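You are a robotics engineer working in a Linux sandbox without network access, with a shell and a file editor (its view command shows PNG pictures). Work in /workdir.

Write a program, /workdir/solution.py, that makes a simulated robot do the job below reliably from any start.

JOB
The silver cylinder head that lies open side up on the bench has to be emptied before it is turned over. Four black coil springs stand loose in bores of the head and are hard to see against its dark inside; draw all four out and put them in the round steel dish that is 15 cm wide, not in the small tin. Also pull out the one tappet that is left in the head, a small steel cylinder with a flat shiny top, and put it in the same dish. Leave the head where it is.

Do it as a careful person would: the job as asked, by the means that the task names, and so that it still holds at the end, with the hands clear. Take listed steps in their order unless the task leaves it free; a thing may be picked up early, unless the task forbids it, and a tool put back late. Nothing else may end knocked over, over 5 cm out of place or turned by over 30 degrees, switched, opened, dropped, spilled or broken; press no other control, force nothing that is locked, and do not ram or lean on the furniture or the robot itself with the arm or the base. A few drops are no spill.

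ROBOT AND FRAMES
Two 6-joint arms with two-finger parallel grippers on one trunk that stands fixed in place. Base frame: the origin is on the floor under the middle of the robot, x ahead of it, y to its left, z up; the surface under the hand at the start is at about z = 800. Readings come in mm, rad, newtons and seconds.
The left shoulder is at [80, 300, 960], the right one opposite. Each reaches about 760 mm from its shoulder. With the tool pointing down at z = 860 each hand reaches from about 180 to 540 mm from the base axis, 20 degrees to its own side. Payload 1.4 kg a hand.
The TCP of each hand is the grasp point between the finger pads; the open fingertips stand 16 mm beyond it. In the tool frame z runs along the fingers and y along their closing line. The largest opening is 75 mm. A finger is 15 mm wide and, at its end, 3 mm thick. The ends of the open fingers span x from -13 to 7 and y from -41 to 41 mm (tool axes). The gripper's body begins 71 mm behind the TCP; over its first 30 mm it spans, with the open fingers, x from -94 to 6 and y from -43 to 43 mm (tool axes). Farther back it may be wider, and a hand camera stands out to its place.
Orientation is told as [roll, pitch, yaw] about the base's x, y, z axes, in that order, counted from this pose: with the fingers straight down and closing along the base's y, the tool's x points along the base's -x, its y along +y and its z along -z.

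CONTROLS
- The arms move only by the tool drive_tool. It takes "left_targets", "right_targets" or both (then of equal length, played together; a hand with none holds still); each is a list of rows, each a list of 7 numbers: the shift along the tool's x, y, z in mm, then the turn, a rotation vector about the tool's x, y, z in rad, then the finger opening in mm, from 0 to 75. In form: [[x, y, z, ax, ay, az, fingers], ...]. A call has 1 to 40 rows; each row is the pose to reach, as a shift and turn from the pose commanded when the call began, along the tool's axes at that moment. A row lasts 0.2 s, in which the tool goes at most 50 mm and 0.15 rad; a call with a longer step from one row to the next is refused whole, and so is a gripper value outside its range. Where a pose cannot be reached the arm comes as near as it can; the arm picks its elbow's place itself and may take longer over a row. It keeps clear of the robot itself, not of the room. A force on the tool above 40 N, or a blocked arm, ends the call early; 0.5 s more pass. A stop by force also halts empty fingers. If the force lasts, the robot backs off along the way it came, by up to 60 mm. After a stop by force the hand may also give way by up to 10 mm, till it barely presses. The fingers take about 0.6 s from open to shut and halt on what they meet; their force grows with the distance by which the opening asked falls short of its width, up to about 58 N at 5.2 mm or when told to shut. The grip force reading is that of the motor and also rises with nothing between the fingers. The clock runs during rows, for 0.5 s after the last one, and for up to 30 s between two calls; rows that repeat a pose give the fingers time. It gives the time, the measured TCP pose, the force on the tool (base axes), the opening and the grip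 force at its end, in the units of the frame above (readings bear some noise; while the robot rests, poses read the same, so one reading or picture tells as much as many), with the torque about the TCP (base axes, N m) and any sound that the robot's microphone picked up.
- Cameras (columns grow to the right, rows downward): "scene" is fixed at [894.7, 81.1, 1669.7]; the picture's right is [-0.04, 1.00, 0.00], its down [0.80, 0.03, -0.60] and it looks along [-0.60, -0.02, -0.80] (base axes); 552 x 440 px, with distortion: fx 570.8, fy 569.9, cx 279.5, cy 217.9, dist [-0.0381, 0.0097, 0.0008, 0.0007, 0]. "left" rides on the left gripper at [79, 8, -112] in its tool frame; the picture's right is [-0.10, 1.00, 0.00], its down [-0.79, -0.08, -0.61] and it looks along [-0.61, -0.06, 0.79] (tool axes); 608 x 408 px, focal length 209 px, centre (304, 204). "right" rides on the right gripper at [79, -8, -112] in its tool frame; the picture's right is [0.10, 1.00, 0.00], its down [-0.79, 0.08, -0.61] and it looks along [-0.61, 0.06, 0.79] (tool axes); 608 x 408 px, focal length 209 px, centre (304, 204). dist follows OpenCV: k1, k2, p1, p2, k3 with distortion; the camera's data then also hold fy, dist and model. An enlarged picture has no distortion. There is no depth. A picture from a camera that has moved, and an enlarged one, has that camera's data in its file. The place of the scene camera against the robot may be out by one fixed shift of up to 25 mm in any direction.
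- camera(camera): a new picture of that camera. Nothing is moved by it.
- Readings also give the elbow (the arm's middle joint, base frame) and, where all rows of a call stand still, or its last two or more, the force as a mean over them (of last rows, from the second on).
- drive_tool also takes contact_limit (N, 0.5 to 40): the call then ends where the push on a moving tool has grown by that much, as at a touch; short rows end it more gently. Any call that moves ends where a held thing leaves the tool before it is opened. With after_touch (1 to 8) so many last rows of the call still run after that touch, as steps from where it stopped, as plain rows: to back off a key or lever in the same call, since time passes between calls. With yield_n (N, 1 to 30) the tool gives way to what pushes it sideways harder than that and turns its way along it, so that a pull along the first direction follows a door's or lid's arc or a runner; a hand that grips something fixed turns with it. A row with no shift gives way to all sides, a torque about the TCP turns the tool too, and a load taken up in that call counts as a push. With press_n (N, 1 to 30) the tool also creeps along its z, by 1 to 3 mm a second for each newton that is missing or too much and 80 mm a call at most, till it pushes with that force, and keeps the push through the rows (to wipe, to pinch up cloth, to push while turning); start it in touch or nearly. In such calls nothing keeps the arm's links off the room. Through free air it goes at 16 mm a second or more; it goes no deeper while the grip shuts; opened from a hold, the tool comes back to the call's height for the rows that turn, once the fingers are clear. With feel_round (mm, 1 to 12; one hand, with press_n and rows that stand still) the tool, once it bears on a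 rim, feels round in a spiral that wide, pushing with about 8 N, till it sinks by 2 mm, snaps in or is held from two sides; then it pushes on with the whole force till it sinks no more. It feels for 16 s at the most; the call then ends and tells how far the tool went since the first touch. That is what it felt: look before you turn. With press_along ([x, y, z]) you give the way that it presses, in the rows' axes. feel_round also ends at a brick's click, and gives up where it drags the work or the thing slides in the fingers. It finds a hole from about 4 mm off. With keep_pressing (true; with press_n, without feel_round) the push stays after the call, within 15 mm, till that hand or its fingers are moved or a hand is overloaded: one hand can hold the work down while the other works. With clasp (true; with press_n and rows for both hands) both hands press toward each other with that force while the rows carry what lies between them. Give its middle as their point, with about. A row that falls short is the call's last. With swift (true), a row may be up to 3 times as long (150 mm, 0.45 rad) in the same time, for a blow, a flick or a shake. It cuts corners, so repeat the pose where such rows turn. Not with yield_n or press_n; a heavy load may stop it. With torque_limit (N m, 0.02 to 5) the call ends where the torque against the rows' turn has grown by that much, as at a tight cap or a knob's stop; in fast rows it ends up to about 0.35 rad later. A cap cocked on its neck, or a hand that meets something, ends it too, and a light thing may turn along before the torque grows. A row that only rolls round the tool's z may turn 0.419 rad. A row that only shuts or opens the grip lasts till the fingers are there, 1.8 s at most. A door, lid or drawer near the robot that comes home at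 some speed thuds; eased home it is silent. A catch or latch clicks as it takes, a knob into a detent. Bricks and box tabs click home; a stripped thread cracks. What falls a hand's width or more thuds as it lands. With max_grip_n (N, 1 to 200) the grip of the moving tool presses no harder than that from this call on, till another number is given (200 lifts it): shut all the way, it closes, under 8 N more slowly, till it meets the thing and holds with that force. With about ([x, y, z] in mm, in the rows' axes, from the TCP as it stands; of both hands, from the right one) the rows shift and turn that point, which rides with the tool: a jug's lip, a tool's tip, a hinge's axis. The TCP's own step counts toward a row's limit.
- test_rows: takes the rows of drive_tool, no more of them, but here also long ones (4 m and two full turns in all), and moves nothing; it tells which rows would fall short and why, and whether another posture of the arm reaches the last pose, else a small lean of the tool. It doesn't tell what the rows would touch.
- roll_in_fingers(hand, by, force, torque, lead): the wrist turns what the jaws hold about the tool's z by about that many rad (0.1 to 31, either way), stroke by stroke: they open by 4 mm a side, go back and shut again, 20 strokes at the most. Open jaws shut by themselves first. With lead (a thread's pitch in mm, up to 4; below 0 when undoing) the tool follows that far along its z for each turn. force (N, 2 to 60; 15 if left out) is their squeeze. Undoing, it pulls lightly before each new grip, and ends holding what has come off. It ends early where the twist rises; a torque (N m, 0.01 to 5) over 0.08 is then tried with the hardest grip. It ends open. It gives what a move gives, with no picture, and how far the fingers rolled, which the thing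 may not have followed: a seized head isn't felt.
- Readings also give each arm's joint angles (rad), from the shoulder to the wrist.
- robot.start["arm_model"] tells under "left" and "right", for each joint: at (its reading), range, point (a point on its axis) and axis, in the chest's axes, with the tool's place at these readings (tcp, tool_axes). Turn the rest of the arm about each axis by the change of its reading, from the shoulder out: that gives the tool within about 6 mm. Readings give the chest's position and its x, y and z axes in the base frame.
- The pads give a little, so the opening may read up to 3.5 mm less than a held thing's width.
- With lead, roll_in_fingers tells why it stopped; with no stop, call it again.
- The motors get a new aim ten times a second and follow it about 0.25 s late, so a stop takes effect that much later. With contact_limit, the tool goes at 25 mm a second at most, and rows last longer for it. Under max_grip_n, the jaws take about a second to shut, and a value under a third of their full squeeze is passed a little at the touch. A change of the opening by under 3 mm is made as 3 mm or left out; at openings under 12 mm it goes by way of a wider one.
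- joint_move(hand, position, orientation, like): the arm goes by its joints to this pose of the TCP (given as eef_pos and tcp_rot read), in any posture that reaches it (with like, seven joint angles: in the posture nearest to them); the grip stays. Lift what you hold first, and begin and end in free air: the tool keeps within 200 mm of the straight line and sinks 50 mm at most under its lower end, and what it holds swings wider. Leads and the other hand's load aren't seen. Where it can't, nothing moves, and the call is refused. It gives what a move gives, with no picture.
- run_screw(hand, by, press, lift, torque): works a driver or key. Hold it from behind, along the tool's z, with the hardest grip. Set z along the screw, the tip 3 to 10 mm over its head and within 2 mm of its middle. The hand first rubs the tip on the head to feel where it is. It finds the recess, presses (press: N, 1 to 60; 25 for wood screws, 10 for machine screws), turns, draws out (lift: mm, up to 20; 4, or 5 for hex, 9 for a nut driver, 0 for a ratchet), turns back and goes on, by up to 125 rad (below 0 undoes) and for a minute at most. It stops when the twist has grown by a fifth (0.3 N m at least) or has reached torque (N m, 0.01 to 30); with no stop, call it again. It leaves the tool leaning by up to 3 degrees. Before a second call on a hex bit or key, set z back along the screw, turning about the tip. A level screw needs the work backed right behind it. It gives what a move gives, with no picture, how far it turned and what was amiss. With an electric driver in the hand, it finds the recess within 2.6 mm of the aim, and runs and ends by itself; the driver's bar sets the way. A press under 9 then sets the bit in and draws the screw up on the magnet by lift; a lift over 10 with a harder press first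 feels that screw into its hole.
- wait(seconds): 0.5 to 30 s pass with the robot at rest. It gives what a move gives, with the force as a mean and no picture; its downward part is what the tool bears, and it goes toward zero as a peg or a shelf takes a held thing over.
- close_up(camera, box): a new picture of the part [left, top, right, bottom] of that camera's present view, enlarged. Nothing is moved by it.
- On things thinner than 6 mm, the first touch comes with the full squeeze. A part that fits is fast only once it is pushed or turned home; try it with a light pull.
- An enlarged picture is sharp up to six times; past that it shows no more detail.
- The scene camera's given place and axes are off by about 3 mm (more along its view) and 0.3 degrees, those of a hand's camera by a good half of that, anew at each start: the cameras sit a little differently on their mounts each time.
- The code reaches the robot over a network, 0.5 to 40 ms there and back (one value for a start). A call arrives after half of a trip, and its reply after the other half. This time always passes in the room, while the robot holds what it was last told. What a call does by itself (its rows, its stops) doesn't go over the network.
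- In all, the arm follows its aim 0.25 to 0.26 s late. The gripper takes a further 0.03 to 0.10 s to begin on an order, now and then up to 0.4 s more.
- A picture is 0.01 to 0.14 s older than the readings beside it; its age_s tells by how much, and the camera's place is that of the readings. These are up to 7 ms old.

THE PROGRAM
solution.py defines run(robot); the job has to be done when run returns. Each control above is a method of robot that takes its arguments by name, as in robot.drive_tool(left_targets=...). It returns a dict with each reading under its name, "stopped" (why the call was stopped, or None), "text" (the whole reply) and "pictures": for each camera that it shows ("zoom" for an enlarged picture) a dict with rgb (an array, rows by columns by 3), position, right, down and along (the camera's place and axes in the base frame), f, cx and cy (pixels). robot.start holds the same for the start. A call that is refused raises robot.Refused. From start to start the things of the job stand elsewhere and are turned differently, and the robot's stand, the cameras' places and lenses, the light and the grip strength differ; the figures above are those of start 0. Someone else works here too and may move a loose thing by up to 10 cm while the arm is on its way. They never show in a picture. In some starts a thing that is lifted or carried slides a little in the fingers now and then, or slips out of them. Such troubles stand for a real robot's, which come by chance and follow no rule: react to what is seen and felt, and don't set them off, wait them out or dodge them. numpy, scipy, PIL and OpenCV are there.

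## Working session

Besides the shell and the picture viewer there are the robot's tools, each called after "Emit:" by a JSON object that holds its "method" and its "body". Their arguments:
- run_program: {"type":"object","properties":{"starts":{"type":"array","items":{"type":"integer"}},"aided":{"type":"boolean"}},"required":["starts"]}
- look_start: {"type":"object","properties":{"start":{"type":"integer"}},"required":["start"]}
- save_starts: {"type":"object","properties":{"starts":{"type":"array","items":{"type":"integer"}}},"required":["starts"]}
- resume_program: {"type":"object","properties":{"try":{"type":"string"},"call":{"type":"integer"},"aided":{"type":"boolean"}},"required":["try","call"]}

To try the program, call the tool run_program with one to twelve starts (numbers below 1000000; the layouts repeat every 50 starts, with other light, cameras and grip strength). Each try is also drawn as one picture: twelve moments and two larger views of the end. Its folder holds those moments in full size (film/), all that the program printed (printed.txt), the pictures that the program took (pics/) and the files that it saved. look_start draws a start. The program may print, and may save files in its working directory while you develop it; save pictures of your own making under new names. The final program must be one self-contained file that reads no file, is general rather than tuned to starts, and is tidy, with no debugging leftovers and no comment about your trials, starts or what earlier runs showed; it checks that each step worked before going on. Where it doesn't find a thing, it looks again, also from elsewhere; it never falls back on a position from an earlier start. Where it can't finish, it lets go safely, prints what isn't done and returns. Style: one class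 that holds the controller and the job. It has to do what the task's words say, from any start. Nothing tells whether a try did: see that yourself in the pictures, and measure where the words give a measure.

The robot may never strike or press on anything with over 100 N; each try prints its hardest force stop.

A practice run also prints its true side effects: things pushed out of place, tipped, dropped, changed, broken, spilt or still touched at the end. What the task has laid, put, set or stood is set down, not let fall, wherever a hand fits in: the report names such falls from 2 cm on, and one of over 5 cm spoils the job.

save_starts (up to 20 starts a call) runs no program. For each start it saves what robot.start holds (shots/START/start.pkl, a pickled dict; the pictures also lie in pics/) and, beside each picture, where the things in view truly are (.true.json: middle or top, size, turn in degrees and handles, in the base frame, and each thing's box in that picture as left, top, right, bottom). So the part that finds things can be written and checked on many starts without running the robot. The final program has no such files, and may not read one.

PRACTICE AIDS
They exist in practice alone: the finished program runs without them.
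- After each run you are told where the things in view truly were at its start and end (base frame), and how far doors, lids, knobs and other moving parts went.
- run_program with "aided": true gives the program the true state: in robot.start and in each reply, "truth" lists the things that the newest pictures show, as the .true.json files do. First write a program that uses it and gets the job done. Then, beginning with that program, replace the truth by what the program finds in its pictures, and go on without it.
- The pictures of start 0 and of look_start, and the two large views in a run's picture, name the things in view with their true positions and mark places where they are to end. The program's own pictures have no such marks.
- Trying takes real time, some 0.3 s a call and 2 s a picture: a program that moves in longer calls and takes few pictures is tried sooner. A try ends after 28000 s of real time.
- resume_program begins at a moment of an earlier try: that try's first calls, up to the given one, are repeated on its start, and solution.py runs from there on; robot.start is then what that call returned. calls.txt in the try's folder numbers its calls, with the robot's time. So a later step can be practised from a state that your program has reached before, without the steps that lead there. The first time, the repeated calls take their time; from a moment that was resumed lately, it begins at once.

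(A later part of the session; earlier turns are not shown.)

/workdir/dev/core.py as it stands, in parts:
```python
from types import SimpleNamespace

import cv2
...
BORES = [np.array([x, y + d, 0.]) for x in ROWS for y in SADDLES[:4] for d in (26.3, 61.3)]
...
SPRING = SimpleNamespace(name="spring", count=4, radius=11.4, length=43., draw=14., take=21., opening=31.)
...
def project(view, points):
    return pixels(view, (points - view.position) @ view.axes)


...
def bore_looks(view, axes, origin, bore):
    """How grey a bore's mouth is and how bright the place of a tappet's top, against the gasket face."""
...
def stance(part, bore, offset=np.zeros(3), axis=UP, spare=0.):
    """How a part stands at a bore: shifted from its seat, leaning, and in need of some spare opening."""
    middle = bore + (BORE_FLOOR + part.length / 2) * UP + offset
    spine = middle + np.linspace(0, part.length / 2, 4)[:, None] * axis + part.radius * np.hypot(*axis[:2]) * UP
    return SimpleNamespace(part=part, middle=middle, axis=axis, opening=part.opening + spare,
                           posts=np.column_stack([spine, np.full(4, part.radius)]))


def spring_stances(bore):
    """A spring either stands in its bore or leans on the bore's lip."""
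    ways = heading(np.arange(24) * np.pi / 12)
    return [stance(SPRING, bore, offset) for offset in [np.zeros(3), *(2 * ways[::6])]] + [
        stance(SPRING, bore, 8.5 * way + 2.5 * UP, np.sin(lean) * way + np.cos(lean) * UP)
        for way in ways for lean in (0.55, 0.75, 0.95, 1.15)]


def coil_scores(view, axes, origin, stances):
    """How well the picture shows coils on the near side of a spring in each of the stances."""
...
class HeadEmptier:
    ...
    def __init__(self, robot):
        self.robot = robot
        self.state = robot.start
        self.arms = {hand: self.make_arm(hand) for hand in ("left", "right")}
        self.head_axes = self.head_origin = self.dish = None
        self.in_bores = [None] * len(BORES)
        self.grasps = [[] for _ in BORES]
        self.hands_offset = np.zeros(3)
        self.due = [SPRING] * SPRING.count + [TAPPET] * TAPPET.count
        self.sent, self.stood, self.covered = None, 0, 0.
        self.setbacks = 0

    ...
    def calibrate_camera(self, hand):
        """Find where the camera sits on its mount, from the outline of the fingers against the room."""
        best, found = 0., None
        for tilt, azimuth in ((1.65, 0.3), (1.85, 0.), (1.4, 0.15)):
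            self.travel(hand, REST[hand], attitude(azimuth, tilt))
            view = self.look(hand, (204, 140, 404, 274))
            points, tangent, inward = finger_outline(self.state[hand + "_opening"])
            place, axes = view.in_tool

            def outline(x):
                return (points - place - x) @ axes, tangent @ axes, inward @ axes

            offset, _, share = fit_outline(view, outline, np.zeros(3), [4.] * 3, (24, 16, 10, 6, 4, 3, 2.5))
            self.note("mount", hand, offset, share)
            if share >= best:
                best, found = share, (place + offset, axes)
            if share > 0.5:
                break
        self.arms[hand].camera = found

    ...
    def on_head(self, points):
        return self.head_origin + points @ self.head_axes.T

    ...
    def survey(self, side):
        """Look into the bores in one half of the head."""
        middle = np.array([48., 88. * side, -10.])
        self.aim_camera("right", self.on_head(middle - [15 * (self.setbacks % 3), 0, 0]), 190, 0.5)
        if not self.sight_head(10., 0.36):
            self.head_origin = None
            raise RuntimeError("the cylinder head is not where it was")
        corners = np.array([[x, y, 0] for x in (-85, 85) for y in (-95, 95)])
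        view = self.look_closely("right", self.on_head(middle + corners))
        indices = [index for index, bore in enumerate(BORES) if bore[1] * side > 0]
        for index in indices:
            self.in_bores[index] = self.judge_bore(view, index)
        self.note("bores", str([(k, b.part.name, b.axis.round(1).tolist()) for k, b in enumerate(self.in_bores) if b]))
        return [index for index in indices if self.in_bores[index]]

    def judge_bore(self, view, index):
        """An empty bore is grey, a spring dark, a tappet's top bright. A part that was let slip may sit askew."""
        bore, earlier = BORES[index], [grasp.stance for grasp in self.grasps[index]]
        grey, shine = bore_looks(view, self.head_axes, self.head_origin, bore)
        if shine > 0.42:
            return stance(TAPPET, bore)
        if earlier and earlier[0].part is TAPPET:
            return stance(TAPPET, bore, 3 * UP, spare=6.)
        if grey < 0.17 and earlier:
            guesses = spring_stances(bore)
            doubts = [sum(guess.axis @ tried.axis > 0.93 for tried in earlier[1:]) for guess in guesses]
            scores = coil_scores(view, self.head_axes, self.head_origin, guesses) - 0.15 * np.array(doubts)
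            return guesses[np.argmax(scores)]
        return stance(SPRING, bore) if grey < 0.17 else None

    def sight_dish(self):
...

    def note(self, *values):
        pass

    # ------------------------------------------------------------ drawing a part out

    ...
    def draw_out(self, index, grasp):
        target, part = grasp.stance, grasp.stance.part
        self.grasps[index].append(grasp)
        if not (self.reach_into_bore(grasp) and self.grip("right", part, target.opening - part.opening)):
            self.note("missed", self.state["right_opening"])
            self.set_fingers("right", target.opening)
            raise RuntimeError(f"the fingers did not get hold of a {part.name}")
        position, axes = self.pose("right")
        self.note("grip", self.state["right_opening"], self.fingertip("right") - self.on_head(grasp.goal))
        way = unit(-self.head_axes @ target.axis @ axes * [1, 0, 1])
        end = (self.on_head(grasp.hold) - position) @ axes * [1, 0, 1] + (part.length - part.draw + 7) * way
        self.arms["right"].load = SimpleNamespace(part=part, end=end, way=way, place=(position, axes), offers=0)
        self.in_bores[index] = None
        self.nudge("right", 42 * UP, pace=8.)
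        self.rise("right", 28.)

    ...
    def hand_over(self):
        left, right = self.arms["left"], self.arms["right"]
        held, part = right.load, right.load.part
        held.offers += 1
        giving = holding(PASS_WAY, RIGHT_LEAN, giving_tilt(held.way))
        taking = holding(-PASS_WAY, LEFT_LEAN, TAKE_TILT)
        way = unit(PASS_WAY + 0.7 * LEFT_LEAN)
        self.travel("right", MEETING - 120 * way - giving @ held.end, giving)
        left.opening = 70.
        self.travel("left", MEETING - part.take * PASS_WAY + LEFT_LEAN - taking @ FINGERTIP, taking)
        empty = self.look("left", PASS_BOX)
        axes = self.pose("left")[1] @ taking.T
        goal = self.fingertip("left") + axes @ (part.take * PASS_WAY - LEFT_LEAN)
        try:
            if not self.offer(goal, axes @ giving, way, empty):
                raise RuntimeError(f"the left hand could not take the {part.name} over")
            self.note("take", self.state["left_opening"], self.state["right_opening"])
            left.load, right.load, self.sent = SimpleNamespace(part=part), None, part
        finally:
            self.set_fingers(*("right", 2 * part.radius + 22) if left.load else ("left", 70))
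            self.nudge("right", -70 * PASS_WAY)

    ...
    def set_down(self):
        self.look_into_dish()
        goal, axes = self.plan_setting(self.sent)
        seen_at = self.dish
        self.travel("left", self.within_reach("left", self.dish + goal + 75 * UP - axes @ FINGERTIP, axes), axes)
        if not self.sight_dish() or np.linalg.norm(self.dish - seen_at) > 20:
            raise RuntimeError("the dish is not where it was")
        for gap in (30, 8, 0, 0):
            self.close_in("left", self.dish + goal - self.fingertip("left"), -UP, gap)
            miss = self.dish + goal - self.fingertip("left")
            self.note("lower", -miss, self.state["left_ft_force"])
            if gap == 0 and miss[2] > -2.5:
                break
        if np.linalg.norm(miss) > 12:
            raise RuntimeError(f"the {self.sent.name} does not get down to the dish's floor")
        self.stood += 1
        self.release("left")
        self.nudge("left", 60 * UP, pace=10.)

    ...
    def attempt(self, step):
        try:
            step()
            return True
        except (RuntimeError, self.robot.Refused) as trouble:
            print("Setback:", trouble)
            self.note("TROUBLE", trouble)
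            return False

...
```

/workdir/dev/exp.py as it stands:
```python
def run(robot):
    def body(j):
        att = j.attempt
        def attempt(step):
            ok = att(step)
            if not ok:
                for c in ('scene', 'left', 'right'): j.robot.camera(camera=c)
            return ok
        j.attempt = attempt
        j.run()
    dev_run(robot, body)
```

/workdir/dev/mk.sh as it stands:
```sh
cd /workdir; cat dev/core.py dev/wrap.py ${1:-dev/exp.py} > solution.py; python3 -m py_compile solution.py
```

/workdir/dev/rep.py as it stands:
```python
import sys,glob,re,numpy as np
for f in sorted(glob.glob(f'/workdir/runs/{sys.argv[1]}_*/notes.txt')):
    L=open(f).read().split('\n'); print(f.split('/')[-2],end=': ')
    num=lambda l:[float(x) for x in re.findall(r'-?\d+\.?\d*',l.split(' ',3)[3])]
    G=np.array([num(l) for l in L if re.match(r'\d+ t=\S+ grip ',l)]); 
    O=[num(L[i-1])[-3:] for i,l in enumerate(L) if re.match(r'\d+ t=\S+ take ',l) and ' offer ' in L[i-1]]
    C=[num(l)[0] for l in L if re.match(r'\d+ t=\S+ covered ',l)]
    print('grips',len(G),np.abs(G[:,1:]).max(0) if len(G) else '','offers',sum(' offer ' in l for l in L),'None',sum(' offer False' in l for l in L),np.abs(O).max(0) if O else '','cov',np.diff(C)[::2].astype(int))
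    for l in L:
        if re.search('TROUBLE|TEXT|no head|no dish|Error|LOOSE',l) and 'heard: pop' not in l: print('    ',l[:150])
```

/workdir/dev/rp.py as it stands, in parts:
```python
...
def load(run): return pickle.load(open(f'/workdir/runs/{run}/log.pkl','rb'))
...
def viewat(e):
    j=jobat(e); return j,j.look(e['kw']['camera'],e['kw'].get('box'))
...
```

```bash
cd /workdir; python3 - <<'E'
s=open('dev/core.py').read()
a="        if np.linalg.norm(miss) > 12:\n"
assert a in s
open('dev/core.py','w').write(s.replace(a,"        if np.abs(miss).max() > 12:\n"))
E
cd dev; cat > mg.py <<'E'
from rp import *
import glob,re
for f in sorted(sum([glob.glob(f'/workdir/runs/{p}_*/notes.txt') for p in sys.argv[1:]],[])):
    run=f.split('/')[-2]; L=load(run); N=open(f).read().split('\n')
    drop=min([int(l.split()[0]) for l in N if 'DROP' in l or 'TROUBLE' in l]+[9999])
    R={'spring':[],'tappet':[],'none':[]}
    for l in N:
        if ' bores ' in l and int(l.split()[0])<drop:
            e=L[int(l.split()[0])-1]; j,v=viewat(e); got=dict((int(a),b) for a,b in re.findall(r"\((\d+), '(\w+)'",l))
            c=(project(v,j.on_head(np.array(BORES)))-v.size/2); side=1 if np.linalg.norm(c[7])<np.linalg.norm(c[0]) else -1
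            for k,b in enumerate(BORES):
                if b[1]*side>0: R[got.get(k,'none')].append(bore_looks(v,j.head_axes,j.head_origin,b))
    if R['spring']: print(run,' '.join(f"{k} grey {np.min(r,0)[0]:.2f}..{np.max(r,0)[0]:.2f} shine {np.min(r,0)[1]:.2f}..{np.max(r,0)[1]:.2f}" for k,r in R.items() if r))
E
python3 mg.py 016 017 021 022 023 024 025
```

```text
021_start116 spring grey 0.06..0.12 shine 0.11..0.15 tappet grey 0.26..0.29 shine 0.64..0.66 none grey 0.23..0.37 shine 0.12..0.26
021_start121 spring grey 0.05..0.08 shine 0.12..0.16 tappet grey 0.16..0.20 shine 0.65..0.67 none grey 0.21..0.39 shine 0.11..0.23
021_start123 spring grey 0.07..0.09 shine 0.13..0.17 tappet grey 0.22..0.24 shine 0.66..0.67 none grey 0.21..0.37 shine 0.12..0.23
021_start156 spring grey 0.06..0.07 shine 0.12..0.14 tappet grey 0.15..0.17 shine 0.65..0.66 none grey 0.21..0.37 shine 0.12..0.24
022_start117 spring grey 0.09..0.10 shine 0.10..0.15 tappet grey 0.34..0.34 shine 0.65..0.65 none grey 0.28..0.34 shine 0.13..0.16
022_start118 spring grey 0.07..0.07 shine 0.13..0.14 tappet grey 0.22..0.22 shine 0.66..0.66 none grey 0.27..0.33 shine 0.13..0.13
022_start120 spring grey 0.06..0.09 shine 0.12..0.16 tappet grey 0.21..0.21 shine 0.66..0.66 none grey 0.26..0.32 shine 0.12..0.14
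023_start119 spring grey 0.10..0.11 shine 0.10..0.15 tappet grey 0.27..0.28 shine 0.62..0.64 none grey 0.24..0.36 shine 0.12..0.25
023_start122 spring grey 0.09..0.12 shine 0.09..0.16 tappet grey 0.35..0.37 shine 0.64..0.66 none grey 0.24..0.36 shine 0.11..0.25
023_start124 spring grey 0.05..0.07 shine 0.10..0.16 tappet grey 0.20..0.24 shine 0.64..0.67 none grey 0.19..0.36 shine 0.11..0.23
023_start158 spring grey 0.05..0.10 shine 0.09..0.15 tappet grey 0.25..0.33 shine 0.64..0.67 none grey 0.20..0.37 shine 0.10..0.24
024_start120 spring grey 0.07..0.09 shine 0.13..0.17 tappet grey 0.21..0.21 shine 0.66..0.66 none grey 0.27..0.32 shine 0.13..0.13
024_start125 spring grey 0.06..0.07 shine 0.12..0.16 tappet grey 0.26..0.26 shine 0.65..0.65 none grey 0.26..0.30 shine 0.11..0.13
024_start126 spring grey 0.08..0.09 shine 0.13..0.16 tappet grey 0.26..0.26 shine 0.64..0.64 none grey 0.25..0.32 shine 0.12..0.14
024_start127 spring grey 0.07..0.08 shine 0.11..0.16 tappet grey 0.26..0.26 shine 0.65..0.65 none grey 0.26..0.30 shine 0.12..0.13
024_start129 spring grey 0.05..0.08 shine 0.12..0.18 tappet grey 0.27..0.27 shine 0.68..0.68 none grey 0.28..0.31 shine 0.12..0.15
025_start109 spring grey 0.07..0.08 shine 0.10..0.14 tappet grey 0.32..0.32 shine 0.70..0.70 none grey 0.27..0.34 shine 0.11..0.13
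025_start110 spring grey 0.06..0.08 shine 0.11..0.16 tappet grey 0.21..0.21 shine 0.66..0.66 none grey 0.28..0.31 shine 0.12..0.13
025_start111 spring grey 0.08..0.09 shine 0.08..0.14 tappet grey 0.42..0.42 shine 0.70..0.70 none grey 0.25..0.31 shine 0.16..0.23
025_start125 spring grey 0.06..0.07 shine 0.11..0.16 tappet grey 0.28..0.28 shine 0.65..0.65 none grey 0.26..0.31 shine 0.12..0.13
```

```bash
cd /workdir/dev; cat > mg2.py <<'E'
from rp import *
import glob,re,collections
R=collections.defaultdict(list)
for f in sorted(sum([glob.glob(f'/workdir/runs/{p}_*/notes.txt') for p in sys.argv[1:]],[])):
    run=f.split('/')[-2]; L=load(run); N=open(f).read().split('\n')
    drop=min([int(l.split()[0]) for l in N if 'DROP' in l or 'TROUBLE' in l]+[9999])
    for l in N:
        if ' bores ' in l and int(l.split()[0])<drop:
            e=L[int(l.split()[0])-1]; j,v=viewat(e); got={int(a):b for a,b in re.findall(r"(\d+)[,:] '(\w+)'",l)}
            c=(project(v,j.on_head(np.array(BORES)))-v.size/2); side=1 if np.linalg.norm(c[7])<np.linalg.norm(c[0]) else -1
            for k,b in enumerate(BORES):
                if b[1]*side>0: R[k,got.get(k,'none')].append(bore_looks(v,j.head_axes,j.head_origin,b)[0])
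for k in sorted(R): print(k,len(R[k]),np.percentile(R[k],[0,5,50,95,100])*100)
E
python3 mg2.py 014 015 016 017 018 020 021 022 023 024 025 2>&1 | tail -30
```

```text
(0, 'none') 46 [24.4 25.  27.2 29.2 30.3]
(1, 'none') 46 [21.5 23.7 25.4 29.  30.9]
(2, 'none') 46 [18.7 19.8 21.9 27.  29.1]
(3, 'none') 38 [ 5.4  6.1 11.9 24.  39. ]
(3, 'spring') 8 [ 5.7  5.8  9.1 12.4 12.4]
(4, 'none') 151 [ 4.8  5.6 11.7 29.3 32. ]
(4, 'spring') 39 [ 5.1  5.2  7.5 10.4 10.9]
(5, 'none') 159 [ 4.7  5.2 22.8 27.6 29. ]
(5, 'spring') 31 [ 5.1  5.4  7.3 10.3 12.3]
(6, 'none') 167 [ 4.3  6.1 23.2 27.  28.9]
(6, 'spring') 23 [ 5.   6.   7.4 10.2 11.2]
(7, 'none') 135 [12.9 15.2 23.8 33.5 54.4]
(7, 'tappet') 55 [15.5 16.2 25.1 35.7 42. ]
(8, 'none') 46 [28.4 29.5 31.4 33.2 34.3]
(9, 'none') 46 [28.8 30.  31.9 33.9 37.2]
(10, 'none') 46 [30.1 32.2 34.6 36.5 37.1]
(11, 'none') 46 [25.6 26.1 29.  33.  35.6]
(12, 'none') 190 [27.3 28.3 31.4 37.5 45.9]
(13, 'none') 190 [25.5 27.2 32.7 37.2 47.5]
(14, 'none') 190 [23.7 25.2 29.4 33.1 43.1]
(15, 'none') 190 [23.5 28.9 32.  35.4 53.6]
```

```bash
cd /workdir; python3 - <<'E'
s=open('dev/core.py').read()
def rep(a,b):
    global s
    assert s.count(a)==1,(s.count(a),a)
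    s=s.replace(a,b)
rep('''from types import SimpleNamespace
''','''"""Empties the cylinder head: four springs and a tappet go from their bores into the steel dish.

The hand cameras are fitted to the edges of the head and of the dish, which corrects the arms' readings.
Lengths are in mm and angles in rad."""
from types import SimpleNamespace
''')
rep('''        self.grasps = [[] for _ in BORES]
''','''        self.grasps = [[] for _ in BORES]
        self.emptied = set()
''')
rep('''            self.in_bores[index] = self.judge_bore(view, index)
''','''            self.in_bores[index] = None if index in self.emptied else self.judge_bore(view, index)
''')
rep('''        if grey < 0.17 and earlier:
            guesses = spring_stances(bore)
            doubts = [sum(guess.axis @ tried.axis > 0.93 for tried in earlier[1:]) for guess in guesses]
            scores = coil_scores(view, self.head_axes, self.head_origin, guesses) - 0.15 * np.array(doubts)
            return guesses[np.argmax(scores)]
        return stance(SPRING, bore) if grey < 0.17 else None
''','''        if not grey < 0.18:
            return None
        if not earlier:
            return stance(SPRING, bore)
        guesses = spring_stances(bore)
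        doubts = [sum(guess.axis @ tried.axis > 0.93 for tried in earlier[1:]) for guess in guesses]
        scores = coil_scores(view, self.head_axes, self.head_origin, guesses) - 0.15 * np.array(doubts)
        return guesses[np.argmax(scores)]
''')
rep('''        self.arms["right"].load = SimpleNamespace(part=part, end=end, way=way, place=(position, axes), offers=0)
''','''        self.arms["right"].load = SimpleNamespace(part=part, bore=index, place=(position, axes),
                                                  end=end, way=way, offers=0)
''')
rep('''            left.load, right.load, self.sent = SimpleNamespace(part=part), None, part
''','''            left.load, right.load, self.sent = SimpleNamespace(part=part), None, part
            self.emptied.add(held.bore)
''')
rep("except (RuntimeError, self.robot.Refused) as trouble:","except (RuntimeError, ValueError, self.robot.Refused) as trouble:")
open('dev/core.py','w').write(s)
E
cat > dev/final.py <<'E'
import re,ast,sys
s=open('/workdir/dev/core.py').read()
s=s.replace('''    def note(self, *values):
        pass

''','')
s=''.join(l for l in s.splitlines(True) if 'self.note(' not in l)
s=s.rstrip('\n')+'\n'
open(sys.argv[1],'w').write(s)
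t=ast.parse(s)
used={n.id for n in ast.walk(t) if isinstance(n,ast.Name) and isinstance(n.ctx,ast.Load)}|{n.attr for n in ast.walk(t) if isinstance(n,ast.Attribute) and isinstance(n.ctx,ast.Load)}
defs={n.name for n in ast.walk(t) if isinstance(n,(ast.FunctionDef,ast.ClassDef))}|{n.id for n in ast.walk(t) if isinstance(n,ast.Name) and isinstance(n.ctx,ast.Store)}|{n.attr for n in ast.walk(t) if isinstance(n,ast.Attribute) and isinstance(n.ctx,ast.Store)}|{a.asname or a.name for n in ast.walk(t) if isinstance(n,(ast.Import,ast.ImportFrom)) for a in n.names}
print('unused',defs-used)
for f in ast.walk(t):
    if isinstance(f,ast.FunctionDef):
        ld={n.id for n in ast.walk(f) if isinstance(n,ast.Name) and isinstance(n.ctx,ast.Load)}
        st={n.id for n in ast.walk(f) if isinstance(n,ast.Name) and isinstance(n.ctx,ast.Store)}|{a.arg for a in f.args.args}
        if st-ld-{'_','self'}: print(f.name,st-ld)
print(len(s.splitlines()),'lines; longest',max(map(len,s.splitlines())))
E
python3 dev/final.py /tmp/final.py; bash dev/mk.sh; cp dev/core.py dev/core_v7.py
```

```text
unused {'__init__', '_'}
1105 lines; longest 117
```

Emit:
{"method": "run_program", "body": {"starts": [175,176,177,179,159,160], "aided": true}}

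```text
start 175: the program ran to its end; ended at 510 s after 323 calls; force stops 0; side effects: none; picture: runs/026_start175/film.png
truly, at the start (base frame, mm): valve spring middle [533.0, -196.0, 916.0], turned -90.0 degrees; spring dish top [685.0, 211.0, 814.0], turned 32.0 degrees; valve spring middle [533.0, -142.0, 916.0], turned -90.0 degrees; valve spring middle [533.0, -108.0, 916.0], turned -90.0 degrees; valve spring middle [533.0, -56.0, 916.0], turned -90.0 degrees; number one tappet middle [532.0, -21.0, 907.0], turned -90.0 degrees; twin-cam cylinder head middle [538.0, -170.0, 880.0], turned -90.0 degrees; spring dish middle [685.0, 211.0, 821.0], turned 32.0 degrees
truly, at the end (base frame, mm): valve spring middle [689.0, 248.0, 835.0], turned -163.0 degrees; spring dish top [685.0, 211.0, 814.0], turned 32.0 degrees; valve spring middle [683.0, 172.0, 835.0], turned -173.0 degrees; valve spring middle [725.0, 228.0, 835.0], turned -144.0 degrees; valve spring middle [706.0, 187.0, 835.0], turned 169.0 degrees; number one tappet middle [660.0, 216.0, 826.0], turned -130.0 degrees; twin-cam cylinder head middle [538.0, -170.0, 880.0], turned -90.0 degrees; spring dish middle [685.0, 211.0, 821.0], turned 32.0 degrees
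truly, parts that move: degreaser bottle trigger turns from 0 (shut) to 20 (open) degrees: -0 at the start, -0 to -0 on the way, -0 at the end; flywheel turns from 0 (shut) to 360 (open) degrees: -0 at the start, -0 to -0 on the way, -0 at the end
Done: all five parts are in the dish.

start 176: the program ran to its end; ended at 513 s after 323 calls; force stops 0; side effects: none; picture: runs/026_start176/film.png
truly, at the start (base frame, mm): valve spring middle [533.0, -196.0, 916.0], turned -90.0 degrees; spring dish top [514.0, 210.0, 814.0], turned -57.0 degrees; valve spring middle [533.0, -142.0, 916.0], turned -90.0 degrees; valve spring middle [533.0, -108.0, 916.0], turned -90.0 degrees; valve spring middle [533.0, -56.0, 916.0], turned -90.0 degrees; number one tappet middle [532.0, -21.0, 907.0], turned -90.0 degrees; spring dish middle [514.0, 210.0, 821.0], turned -57.0 degrees; twin-cam cylinder head middle [538.0, -170.0, 880.0], turned -90.0 degrees
truly, at the end (base frame, mm): valve spring middle [518.0, 248.0, 835.0], turned -165.0 degrees; spring dish top [514.0, 210.0, 814.0], turned -57.0 degrees; valve spring middle [505.0, 173.0, 835.0], turned -173.0 degrees; valve spring middle [550.0, 227.0, 835.0], turned -144.0 degrees; valve spring middle [541.0, 184.0, 835.0], turned -172.0 degrees; number one tappet middle [488.0, 217.0, 826.0], turned -133.0 degrees; spring dish middle [514.0, 210.0, 821.0], turned -57.0 degrees; twin-cam cylinder head middle [538.0, -170.0, 880.0], turned -90.0 degrees
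truly, parts that move: flywheel turns from 0 (shut) to 360 (open) degrees: -0 at the start, -0 to -0 on the way, -0 at the end
Done: all five parts are in the dish.

start 177: the program ran to its end; ended at 530 s after 331 calls; force stops 0; side effects: none; picture: runs/026_start177/film.png
truly, at the start (base frame, mm): valve spring middle [533.0, -246.0, 916.0], turned -90.0 degrees; spring dish top [556.0, 171.0, 814.0], turned -127.0 degrees; valve spring middle [533.0, -192.0, 916.0], turned -90.0 degrees; valve spring middle [533.0, -158.0, 916.0], turned -90.0 degrees; valve spring middle [533.0, -106.0, 916.0], turned -90.0 degrees; number one tappet middle [532.0, -71.0, 907.0], turned -90.0 degrees; twin-cam cylinder head middle [538.0, -220.0, 880.0], turned -90.0 degrees; spring dish middle [556.0, 171.0, 821.0], turned -127.0 degrees
truly, at the end (base frame, mm): valve spring middle [565.0, 207.0, 835.0], turned -168.0 degrees; spring dish top [556.0, 171.0, 814.0], turned -127.0 degrees; valve spring middle [545.0, 134.0, 835.0], turned -172.0 degrees; valve spring middle [595.0, 185.0, 835.0], turned 166.0 degrees; valve spring middle [580.0, 143.0, 835.0], turned -177.0 degrees; number one tappet middle [533.0, 180.0, 826.0], turned -137.0 degrees; twin-cam cylinder head middle [538.0, -220.0, 880.0], turned -90.0 degrees; spring dish middle [556.0, 171.0, 821.0], turned -127.0 degrees
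truly, parts that move: flywheel turns from 0 (shut) to 360 (open) degrees: -0 at the start, -0 to -0 on the way, -0 at the end
Done: all five parts are in the dish.

start 179: the program ran to its end; ended at 521 s after 327 calls; force stops 0; side effects: none; picture: runs/026_start179/film.png
truly, at the start (base frame, mm): valve spring middle [533.0, -196.0, 916.0], turned -90.0 degrees; spring dish top [617.0, 292.0, 814.0], turned 72.0 degrees; valve spring middle [533.0, -142.0, 916.0], turned -90.0 degrees; valve spring middle [533.0, -108.0, 916.0], turned -90.0 degrees; valve spring middle [533.0, -56.0, 916.0], turned -90.0 degrees; number one tappet middle [532.0, -21.0, 907.0], turned -90.0 degrees; spring dish middle [617.0, 292.0, 821.0], turned 72.0 degrees; twin-cam cylinder head middle [538.0, -170.0, 880.0], turned -90.0 degrees
truly, at the end (base frame, mm): valve spring middle [615.0, 330.0, 835.0], turned -154.0 degrees; spring dish top [617.0, 292.0, 814.0], turned 72.0 degrees; valve spring middle [612.0, 255.0, 835.0], turned -168.0 degrees; valve spring middle [652.0, 314.0, 835.0], turned -135.0 degrees; valve spring middle [646.0, 270.0, 835.0], turned -160.0 degrees; number one tappet middle [591.0, 293.0, 826.0], turned -124.0 degrees; twin-cam cylinder head middle [538.0, -170.0, 880.0], turned -90.0 degrees; spring dish middle [617.0, 292.0, 821.0], turned 72.0 degrees
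truly, parts that move: flywheel turns from 0 (shut) to 360 (open) degrees: -0 at the start, -0 to -0 on the way, -0 at the end
Done: all five parts are in the dish.

start 159: the program ran to its end; ended at 499 s after 320 calls; force stops 0; side effects: none; picture: runs/026_start159/film.png
truly, at the start (base frame, mm): valve spring middle [533.0, -296.0, 916.0], turned -90.0 degrees; spring dish top [652.0, 179.0, 814.0], turned -64.0 degrees; valve spring middle [533.0, -242.0, 916.0], turned -90.0 degrees; valve spring middle [533.0, -208.0, 916.0], turned -90.0 degrees; valve spring middle [533.0, -156.0, 916.0], turned -90.0 degrees; number one tappet middle [532.0, -121.0, 907.0], turned -90.0 degrees; twin-cam cylinder head middle [538.0, -270.0, 880.0], turned -90.0 degrees; spring dish middle [652.0, 179.0, 821.0], turned -64.0 degrees; cotton rag middle [801.0, 457.0, 817.0], its own corners [[872.0, 560.0, 801.0], [893.0, 417.0, 801.0], [813.0, 492.0, 847.0], [665.0, 562.0, 801.0]], 23% lying open
truly, at the end (base frame, mm): valve spring middle [656.0, 216.0, 835.0], turned 150.0 degrees; spring dish top [652.0, 179.0, 814.0], turned -64.0 degrees; valve spring middle [643.0, 142.0, 835.0], turned -177.0 degrees; valve spring middle [687.0, 195.0, 835.0], turned 158.0 degrees; valve spring middle [681.0, 151.0, 835.0], turned -174.0 degrees; number one tappet middle [628.0, 185.0, 826.0], turned -136.0 degrees; twin-cam cylinder head middle [538.0, -270.0, 880.0], turned -90.0 degrees; spring dish middle [652.0, 179.0, 821.0], turned -64.0 degrees
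truly, parts that move: degreaser bottle trigger turns from 0 (shut) to 20 (open) degrees: -0 at the start, -0 to -0 on the way, -0 at the end; flywheel turns from 0 (shut) to 360 (open) degrees: -0 at the start, -0 to -0 on the way, -0 at the end
Done: all five parts are in the dish.

start 160: the program ran to its end; ended at 545 s after 327 calls; force stops 0; side effects: none; picture: runs/026_start160/film.png
truly, at the start (base frame, mm): valve spring middle [583.0, -196.0, 916.0], turned -90.0 degrees; spring dish top [553.0, 284.0, 814.0], turned -125.0 degrees; valve spring middle [583.0, -142.0, 916.0], turned -90.0 degrees; valve spring middle [583.0, -108.0, 916.0], turned -90.0 degrees; valve spring middle [583.0, -56.0, 916.0], turned -90.0 degrees; number one tappet middle [582.0, -21.0, 907.0], turned -90.0 degrees; spring dish middle [553.0, 284.0, 821.0], turned -125.0 degrees; twin-cam cylinder head middle [588.0, -170.0, 880.0], turned -90.0 degrees
truly, at the end (base frame, mm): valve spring middle [552.0, 322.0, 835.0], turned -148.0 degrees; spring dish top [553.0, 284.0, 814.0], turned -125.0 degrees; valve spring middle [550.0, 244.0, 835.0], turned -171.0 degrees; valve spring middle [588.0, 306.0, 835.0], turned -136.0 degrees; valve spring middle [585.0, 262.0, 835.0], turned -164.0 degrees; number one tappet middle [527.0, 287.0, 826.0], turned -122.0 degrees; spring dish middle [553.0, 284.0, 821.0], turned -125.0 degrees; twin-cam cylinder head middle [588.0, -170.0, 880.0], turned -90.0 degrees
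truly, parts that move: flywheel turns from 0 (shut) to 360 (open) degrees: -0 at the start, -0 to -0 on the way, -0 at the end
Done: all five parts are in the dish.
```

```bash
cd /workdir; python3 dev/rep.py 026; python3 dev/final.py solution.py; python3 -m py_compile solution.py; grep -nE "truth|note|open\(|pickle|start[0-9]|trial" solution.py; sed -n '1,52p;/^class HeadEmptier/,/def play/p' solution.py
```

```text
026_start159: grips 5 [1.31 0.63 1.25] offers 17 None 0 [1.97 1.37 0.54] cov [ 647  771  989  587 1528]
026_start160: grips 5 [0.78 0.53 1.19] offers 18 None 0 [1.22 1.66 0.89] cov [ 755  654 1189 1111 1138]
026_start175: grips 5 [1.   0.28 1.6 ] offers 17 None 0 [2.2  3.2  0.89] cov [ 941  517  839 1148 1323]
026_start176: grips 5 [0.8  0.47 1.73] offers 17 None 0 [1.91 2.8  1.  ] cov [ 761  736 1228 1147 1124]
026_start177: grips 5 [1.14 1.17 3.  ] offers 19 None 0 [2.  2.2 3.1] cov [ 827  693 1123 1048 1249]
026_start179: grips 5 [1.01 0.61 1.71] offers 17 None 0 [2.2  1.4  1.16] cov [ 773  598 1035 1052 1243]
unused {'_', '__init__'}
1105 lines; longest 117
"""Empties the cylinder head: four springs and a tappet go from their bores into the steel dish.

The hand cameras are fitted to the edges of the head and of the dish, which corrects the arms' readings.
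Lengths are in mm and angles in rad."""
from types import SimpleNamespace

import cv2
import numpy as np
from scipy.optimize import least_squares
from scipy.spatial.distance import cdist
from scipy.spatial.transform import Rotation

UP = np.array([0., 0., 1.])
TOOL_DOWN = np.diag([-1., 1., -1.])
JOINTS = [0, 1, 3, 4, 5, 6]
# How far each joint may be from its reading, as a standard deviation.
JOINT_DOUBT = np.radians([0.7, 0.7, 1., 5., 3., 3.])
BENCH_Z = 800.
PLAN_STEP = 3.
PLAN = np.stack(np.meshgrid(np.arange(250, 950, PLAN_STEP), np.arange(-650, 650, PLAN_STEP), [0.], indexing="ij"),
                -1)[:, :, 0]

# The head's own frame: z = 0 is its gasket face, y runs along the first row of bores.
GASKET_Z = BENCH_Z + 130.
SADDLES = (-175.1, -87.55, 0., 87.55, 177.1)
ROWS = (0., 97.6)
SCALLOP = ((-33.2, 6), (-33.2, 21), (-37.8, 38), (-37.8, 49.5), (-33.2, 66), (-33.2, 81.5))
BORES = [np.array([x, y + d, 0.]) for x in ROWS for y in SADDLES[:4] for d in (26.3, 61.3)]
BORE_TOP, BORE_FLOOR = -22., -35.
# draw and take: how far the right and the left fingers reach over their ends of the part.
SPRING = SimpleNamespace(name="spring", count=4, radius=11.4, length=43., draw=14., take=21., opening=31.)
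TAPPET = SimpleNamespace(name="tappet", count=1, radius=13.9, length=24., draw=9., take=15., opening=34.)
COIL_PITCH = 6.7
FINGERTIP = np.array([6.5, 0., 16.])

DISH_RADIUS, DISH_FLOOR_RADIUS, DISH_RIM_Z, DISH_DEPTH = 74., 62., BENCH_Z + 42., 28.5
# Where the parts are stood in the dish, in their order: away from the shoulder and across.
SPOTS = ((30., -21.), (30., 21.), (-3., -37.), (-3., 36.), (-23., 0.))

# Parts pass from hand to hand end to end, with the fingers crossed and the left camera facing the ceiling.
MEETING = np.array([490., 15., 1180.])
PASS_WAY = np.array([np.cos(1.7), np.sin(1.7), 0.])
LEFT_LEAN = np.cos(0.85) * np.cross(PASS_WAY, UP) + np.sin(0.85) * UP
RIGHT_LEAN = np.cross(PASS_WAY, LEFT_LEAN)
TAKE_TILT = 0.7
PASS_BOX = (179, 53, 429, 221)

REST = {"left": np.array([430., 260., 1100.]), "right": np.array([430., -260., 1100.])}
MOST_GRASPS, MOST_SETBACKS = 5, 10


def unit(v):
class HeadEmptier:
    """The right hand draws the parts out of the head; the left takes them over and stands them in the dish."""

    def __init__(self, robot):
        self.robot = robot
        self.state = robot.start
        self.arms = {hand: self.make_arm(hand) for hand in ("left", "right")}
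        self.head_axes = self.head_origin = self.dish = None
        self.in_bores = [None] * len(BORES)
        self.grasps = [[] for _ in BORES]
        self.emptied = set()
        self.hands_offset = np.zeros(3)
        self.due = [SPRING] * SPRING.count + [TAPPET] * TAPPET.count
        self.sent, self.stood, self.covered = None, 0, 0.
        self.setbacks = 0

    # ------------------------------------------------------------ kinematics

    def make_arm(self, hand):
        model, chest = self.state["arm_model"][hand], np.array(self.state["chest position"])
        return SimpleNamespace(
            at=np.array(model["at"])[JOINTS], limits=np.array(model["range"])[JOINTS],
            points=np.array(model["point"])[JOINTS] + chest, axes=unit(np.array(model["axis"])[JOINTS]),
            tcp=np.array(model["tcp"]) + chest,
            tool=Rotation.from_matrix(np.array(model["tool_axes"]).T).as_matrix(),
            command=self.reading(hand), opening=75., load=None, camera=None,
            sightings=[], offsets=np.zeros(6), shift=np.zeros(3), twist=np.eye(3))

    def forward(self, hand, angles):
        arm = self.arms[hand]
        rotation, offset, axes, points = np.eye(3), np.zeros(3), [], []
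        for axis, point, angle in zip(arm.axes, arm.points, angles - arm.at):
            axes.append(rotation @ axis)
            points.append(rotation @ point + offset)
            joint = turn(axis * angle)
            offset = offset + rotation @ (point - joint @ point)
            rotation = rotation @ joint
        tcp = rotation @ arm.tcp + offset
        return tcp, rotation @ arm.tool, np.vstack([np.cross(axes, tcp - points).T, np.transpose(axes)])

    def inverse(self, hand, position, axes, offsets=0.):
        """Joint angles for a pose and their least room to a limit; the room is below 0 if there are none."""
        arm, scale = self.arms[hand], np.repeat([1., 200.], 3)
        low, high = arm.limits.T
        low = np.maximum(low, [-9, -9, 0.5, -9, -9, -9])
        angles = np.array([self.bearing(hand, position), 0.8, 1.6, 0., 1.57, 0.])
        for _ in range(50):
            tcp, tool, slopes = self.forward(hand, angles + offsets)
            error = np.r_[position - tcp, turn_vector(axes @ tool.T)] * scale
            if np.linalg.norm(error) < 0.1:
                return angles, min((angles - low).min(), (high - angles).min())
            slopes = slopes * scale[:, None]
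            step = np.linalg.solve(slopes.T @ slopes + 25 * np.eye(6), slopes.T @ error)
            angles = np.clip(angles + step * min(1, 0.4 / np.abs(step).max()), low - 0.2, high + 0.2)
        return angles, -1.

    def bearing(self, hand, point):
        offset = point - self.arms[hand].points[0]
        return np.arctan2(offset[1], offset[0])

    def posture(self, hand, position, axes):
        """The joint readings at which the tool truly has a pose, and their least room to a limit."""
        arm = self.arms[hand]
        return self.inverse(hand, position - arm.shift, arm.twist.T @ axes, arm.offsets)

    def reaches(self, hand, axes, *positions):
        return all(self.posture(hand, position, axes)[1] > 0.15 for position in positions)

    def within_reach(self, hand, position, axes):
        """The position, drawn back toward the shoulder as far as it takes to reach it."""
        nearer = (position - back * heading(self.bearing(hand, position)) for back in range(0, 120, 4))
        return next((place for place in nearer if self.reaches(hand, axes, place)), position)

    # ------------------------------------------------------------ motion

    def reading(self, hand):
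        axes = Rotation.from_euler("xyz", self.state[hand + "_tcp_rot"]).as_matrix() @ TOOL_DOWN
        return np.array(self.state[hand + "_eef_pos"], float), axes

    def angles(self, hand):
        return np.array(self.state[hand + "_joint angles"])[JOINTS]

    def pose(self, hand):
        """Where the tool truly is: the reading, corrected by what its camera has seen."""
        arm, (position, axes) = self.arms[hand], self.reading(hand)
        told, true = (self.forward(hand, self.angles(hand) + offsets) for offsets in (0., arm.offsets))
        return position + true[0] - told[0] + arm.shift, arm.twist @ true[1] @ told[1].T @ axes

    def play(self, hand, path):
```

```bash
cd /workdir; sed -n '/def fit_offsets/,/drawing a part out/p' solution.py
```

```text
    def fit_offsets(self, hand):
        """Joint offsets under which all that the hand has sighted is level and at its known height.

        The position is taken to read right in the posture in which the arm began."""
        arm = self.arms[hand]

        def shift(offsets):
            return arm.tcp - self.forward(hand, arm.at + offsets)[0]

        def misfit(scaled):
            errors, lift = list(scaled), shift(scaled * JOINT_DOUBT)[2]
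            for angles, up, origin, height in arm.sightings:
                position, axes, _ = self.forward(hand, angles + scaled * JOINT_DOUBT)
                errors += [*axes[:2] @ up / 0.01, (position[2] + lift + axes[2] @ origin - height) / 3]
            return errors

        arm.offsets = JOINT_DOUBT * least_squares(misfit, arm.offsets / JOINT_DOUBT, loss="soft_l1", f_scale=2).x
        arm.shift, arm.twist = shift(arm.offsets), np.eye(3)

    def anchor(self, hand, fit, height):
        """The pose of a level thing of known height; it corrects the readings of the hand that saw it."""
        arm, (place, camera) = self.arms[hand], self.arms[hand].camera
        up, origin = camera @ fit.axes[:, 2], place + camera @ fit.origin
        arm.sightings.append((self.angles(hand), up, origin, height))
        self.fit_offsets(hand)
        position, axes = self.pose(hand)
        arm.twist = turn(np.cross(axes @ up, UP))
        origin = position + arm.twist @ axes @ origin
        lift = (height - origin[2]) * UP
        arm.shift = arm.shift + lift
        return arm.twist @ axes @ camera @ fit.axes, origin + lift

    def likely_views(self, hand):
        """A new picture under each pitch that the camera may have."""
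        view, count = self.look(hand), 1 if self.arms[hand].sightings else 4
        return [pitched(view, 0.055 * step) for step in range(-count, count + 1)]

    def on_head(self, points):
        return self.head_origin + points @ self.head_axes.T

    def sight_head(self, slack, least_share):
        """Find the head within about slack of where it was last seen, or anywhere in the picture."""
        if slack:
            fit = locate_head(self.look("right"), self.head_axes, self.head_origin, slack)
        else:
            fit = best_fit(locate_head(*place, 10.) for place in head_places(self.likely_views("right")))
        if fit.support < 35 or fit.share < least_share:
            return False
        self.head_axes, self.head_origin = self.anchor("right", fit, GASKET_Z)
        return True

    def find_head(self):
        for x, y in ((560, -180), (470, -200), (680, -150), (560, 0), (560, -380)):
            self.aim_camera("right", np.array([x, y, GASKET_Z]), 260, 0.5)
            if self.sight_head(None, 0.28):
                return
        raise RuntimeError("the cylinder head is not to be seen")

    def survey(self, side):
        """Look into the bores in one half of the head."""
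        middle = np.array([48., 88. * side, -10.])
        self.aim_camera("right", self.on_head(middle - [15 * (self.setbacks % 3), 0, 0]), 190, 0.5)
        if not self.sight_head(10., 0.36):
            self.head_origin = None
            raise RuntimeError("the cylinder head is not where it was")
        corners = np.array([[x, y, 0] for x in (-85, 85) for y in (-95, 95)])
        view = self.look_closely("right", self.on_head(middle + corners))
        indices = [index for index, bore in enumerate(BORES) if bore[1] * side > 0]
        for index in indices:
            self.in_bores[index] = None if index in self.emptied else self.judge_bore(view, index)
        return [index for index in indices if self.in_bores[index]]

    def judge_bore(self, view, index):
        """An empty bore is grey, a spring dark, a tappet's top bright. A part that was let slip may sit askew."""
        bore, earlier = BORES[index], [grasp.stance for grasp in self.grasps[index]]
        grey, shine = bore_looks(view, self.head_axes, self.head_origin, bore)
        if shine > 0.42:
            return stance(TAPPET, bore)
        if earlier and earlier[0].part is TAPPET:
            return stance(TAPPET, bore, 3 * UP, spare=6.)
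        if not grey < 0.18:
            return None
        if not earlier:
            return stance(SPRING, bore)
        guesses = spring_stances(bore)
        doubts = [sum(guess.axis @ tried.axis > 0.93 for tried in earlier[1:]) for guess in guesses]
        scores = coil_scores(view, self.head_axes, self.head_origin, guesses) - 0.15 * np.array(doubts)
        return guesses[np.argmax(scores)]

    def sight_dish(self):
        known = [] if self.dish is None else [self.dish]
        fit = best_fit(locate_dish(view, place)
                       for view in self.likely_views("left") for place in [*dish_places(view), *known])
        if fit.support < 35 or fit.share < 0.38:
            return False
        self.dish = self.anchor("left", fit, DISH_RIM_Z)[1]
        return True

    def find_dish(self):
        for x, y, height in ((520, 240, 320), (660, 240, 280), (740, 200, 230), (420, 330, 320), (620, 420, 280),
                             (560, 80, 320)):
            self.aim_camera("left", np.array([x, y, DISH_RIM_Z]), height)
            if self.sight_dish():
                return
        raise RuntimeError("the dish is not to be seen")

    def look_into_dish(self):
        """Find the dish from close by, and measure how much of its floor is covered."""
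        for _ in range(3):
            aimed_at = self.dish
            self.aim_camera("left", aimed_at, 215)
            if not self.sight_dish():
                self.find_dish()
            elif np.linalg.norm(self.dish - aimed_at) < 30:
                view = self.look_closely("left", self.dish + 100 * heading(np.arange(12) * np.pi / 6))
                self.covered = covered_area(view, self.dish)
                return
        raise RuntimeError("the dish does not show clearly")

    # ------------------------------------------------------------ drawing a part out
```

```bash
cd /workdir; python3 - <<'E'
import glob,re,numpy as np
rows=[]
for f in sorted(glob.glob('runs/0[12]*/notes.txt')):
    if int(f.split('/')[1][:3])<15: continue
    L=open(f).read().split('\n'); A=[(i,l) for i,l in enumerate(L) if 'anchor right' in l]
    if not A: continue
    sh=lambda l:float(l.split()[5]); su=lambda l:float(l.split()[4])
    sv=[sh(l) for i,l in A if ' bores ' in L[i+1]]; hv=[(sh(l),su(l)) for i,l in A[1:] if ' bores ' not in L[i+1]]
    D=[sh(l) for l in L if 'anchor left' in l]
    if sv and hv: rows.append((min(sv),f.split('/')[1],sh(A[0][1]),np.min(hv,0),min(D) if D else 0))
for r in sorted(rows,key=lambda r:r[0])[:12]: print(r)
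print(sorted(r[3][0] for r in rows)[:8],sorted(r[3][1] for r in rows)[:8],sorted(r[4] for r in rows if r[4])[:8])
E
```

```text
(0.46, '015_start51', 0.44, array([  0.35, 108.38]), 0.48)
(0.49, '015_start50', 0.51, array([ 0.35, 77.42]), 0.41)
(0.49, '015_start55', 0.52, array([ 0.35, 89.56]), 0.44)
(0.5, '018_start103', 0.44, array([ 0.36, 78.67]), 0.47)
(0.51, '026_start179', 0.41, array([ 0.35, 76.64]), 0.51)
(0.52, '017_start101', 0.39, array([ 0.35, 73.66]), 0.5)
(0.55, '017_start106', 0.46, array([ 0.35, 93.48]), 0.45)
(0.56, '018_start107', 0.49, array([ 0.39, 86.11]), 0.5)
(0.56, '021_start116', 0.56, array([ 0.39, 86.69]), 0.44)
(0.56, '021_start121', 0.48, array([ 0.37, 78.29]), 0.38)
(0.56, '021_start123', 0.48, array([ 0.43, 95.12]), 0.44)
(0.57, '015_start56', 0.49, array([ 0.38, 90.54]), 0.44)
[np.float64(0.23), np.float64(0.25), np.float64(0.25), np.float64(0.26), np.float64(0.27), np.float64(0.28), np.float64(0.32), np.float64(0.35)] [np.float64(63.37), np.float64(71.91), np.float64(73.66), np.float64(75.21), np.float64(76.64), np.float64(77.42), np.float64(78.29), np.float64(78.67)] [0.38, 0.39, 0.4, 0.41, 0.41, 0.43, 0.44, 0.44]
```

```bash
cd /workdir; for f in runs/021_start121 runs/02[36]_*; do echo $f $(grep "anchor left" $f/notes.txt | awk '{print $6}' | tr '\n' ' '); done
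```

```text
runs/021_start121 0.61 0.70 0.63 0.72 0.65 0.65 0.66 0.67 0.56 0.66 0.63 0.56 0.64 0.62 0.38 0.65
runs/023_start119 0.67 0.69 0.65 0.69 0.69 0.67 0.63 0.64 0.66 0.64 0.63 0.57 0.61 0.57 0.40 0.60
runs/023_start122 0.62 0.66 0.68 0.67 0.65 0.65 0.67 0.62 0.61 0.62 0.61 0.65 0.62 0.58 0.50 0.62
runs/023_start124 0.55 0.62 0.70 0.64 0.60 0.66 0.62 0.59 0.56 0.61 0.54 0.61 0.54 0.54 0.52 0.56
runs/023_start158 0.66 0.72 0.67 0.71 0.65 0.64 0.65 0.63 0.57 0.62 0.59 0.58 0.59 0.58 0.49 0.59
runs/026_start159 0.48 0.65 0.72 0.59 0.54 0.63 0.61 0.58 0.64 0.53 0.52 0.63 0.41 0.42 0.55 0.48
runs/026_start160 0.63 0.73 0.67 0.69 0.68 0.65 0.60 0.66 0.63 0.62 0.61 0.61 0.58 0.61 0.52 0.55
runs/026_start175 0.44 0.60 0.71 0.61 0.59 0.68 0.56 0.61 0.66 0.53 0.51 0.53 0.51 0.51 0.56 0.54
runs/026_start176 0.61 0.69 0.68 0.70 0.66 0.66 0.68 0.64 0.65 0.61 0.61 0.63 0.58 0.58 0.54 0.62
runs/026_start177 0.57 0.71 0.67 0.62 0.62 0.62 0.61 0.60 0.65 0.61 0.55 0.59 0.55 0.55 0.55 0.53
runs/026_start179 0.55 0.65 0.70 0.66 0.63 0.65 0.60 0.62 0.61 0.59 0.57 0.59 0.53 0.57 0.51 0.51
```

```bash
cd /workdir; python3 - <<'E'
s=open('dev/core.py').read()
def rep(a,b):
    global s
    assert s.count(a)==1,(s.count(a),a)
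    s=s.replace(a,b)
rep("if fit.support < 35 or fit.share < 0.38:","if fit.support < 30 or fit.share < 0.32:")
rep('''        if not grey < 0.18:
            return None
''','''        if grey > 0.18 or np.isnan(grey):
            return None
''')
open('dev/core.py','w').write(s)
E
python3 dev/final.py solution.py; python3 -m py_compile solution.py; cp solution.py dev/final_v1.py; tail -32 solution.py
```

```text
unused {'__init__', '_'}
1105 lines; longest 117
                    goal, axes = self.plan_setting(arm.load.part)
                    arm.load.place = self.within_reach(hand, self.dish + goal - axes @ FINGERTIP, axes), axes
                position, axes = arm.load.place
                self.travel(hand, self.within_reach(hand, position + 75 * UP, axes), axes)
                self.move(hand, position + 30 * UP, axes)
                for gap in (10, 0):
                    self.close_in(hand, position - self.pose(hand)[0], -UP, gap)
                arm.load, opening = None, arm.load.part.opening
                self.set_fingers(hand, opening)
                self.withdraw()

    def attempt(self, step):
        try:
            step()
            return True
        except (RuntimeError, ValueError, self.robot.Refused) as trouble:
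            print("Setback:", trouble)
            return False

    def run(self):
        while self.due and self.setbacks < MOST_SETBACKS:
            if not self.attempt(self.next_step()):
                self.setbacks += 1
                self.attempt(self.withdraw)
        self.attempt(self.let_go)
        self.attempt(self.withdraw)
        missing = ", ".join(part.name for part in self.due)
        print(f"Not done. Not seen in the dish: {missing}." if missing else "Done: all five parts are in the dish.")


def run(robot):
    HeadEmptier(robot).run()
```

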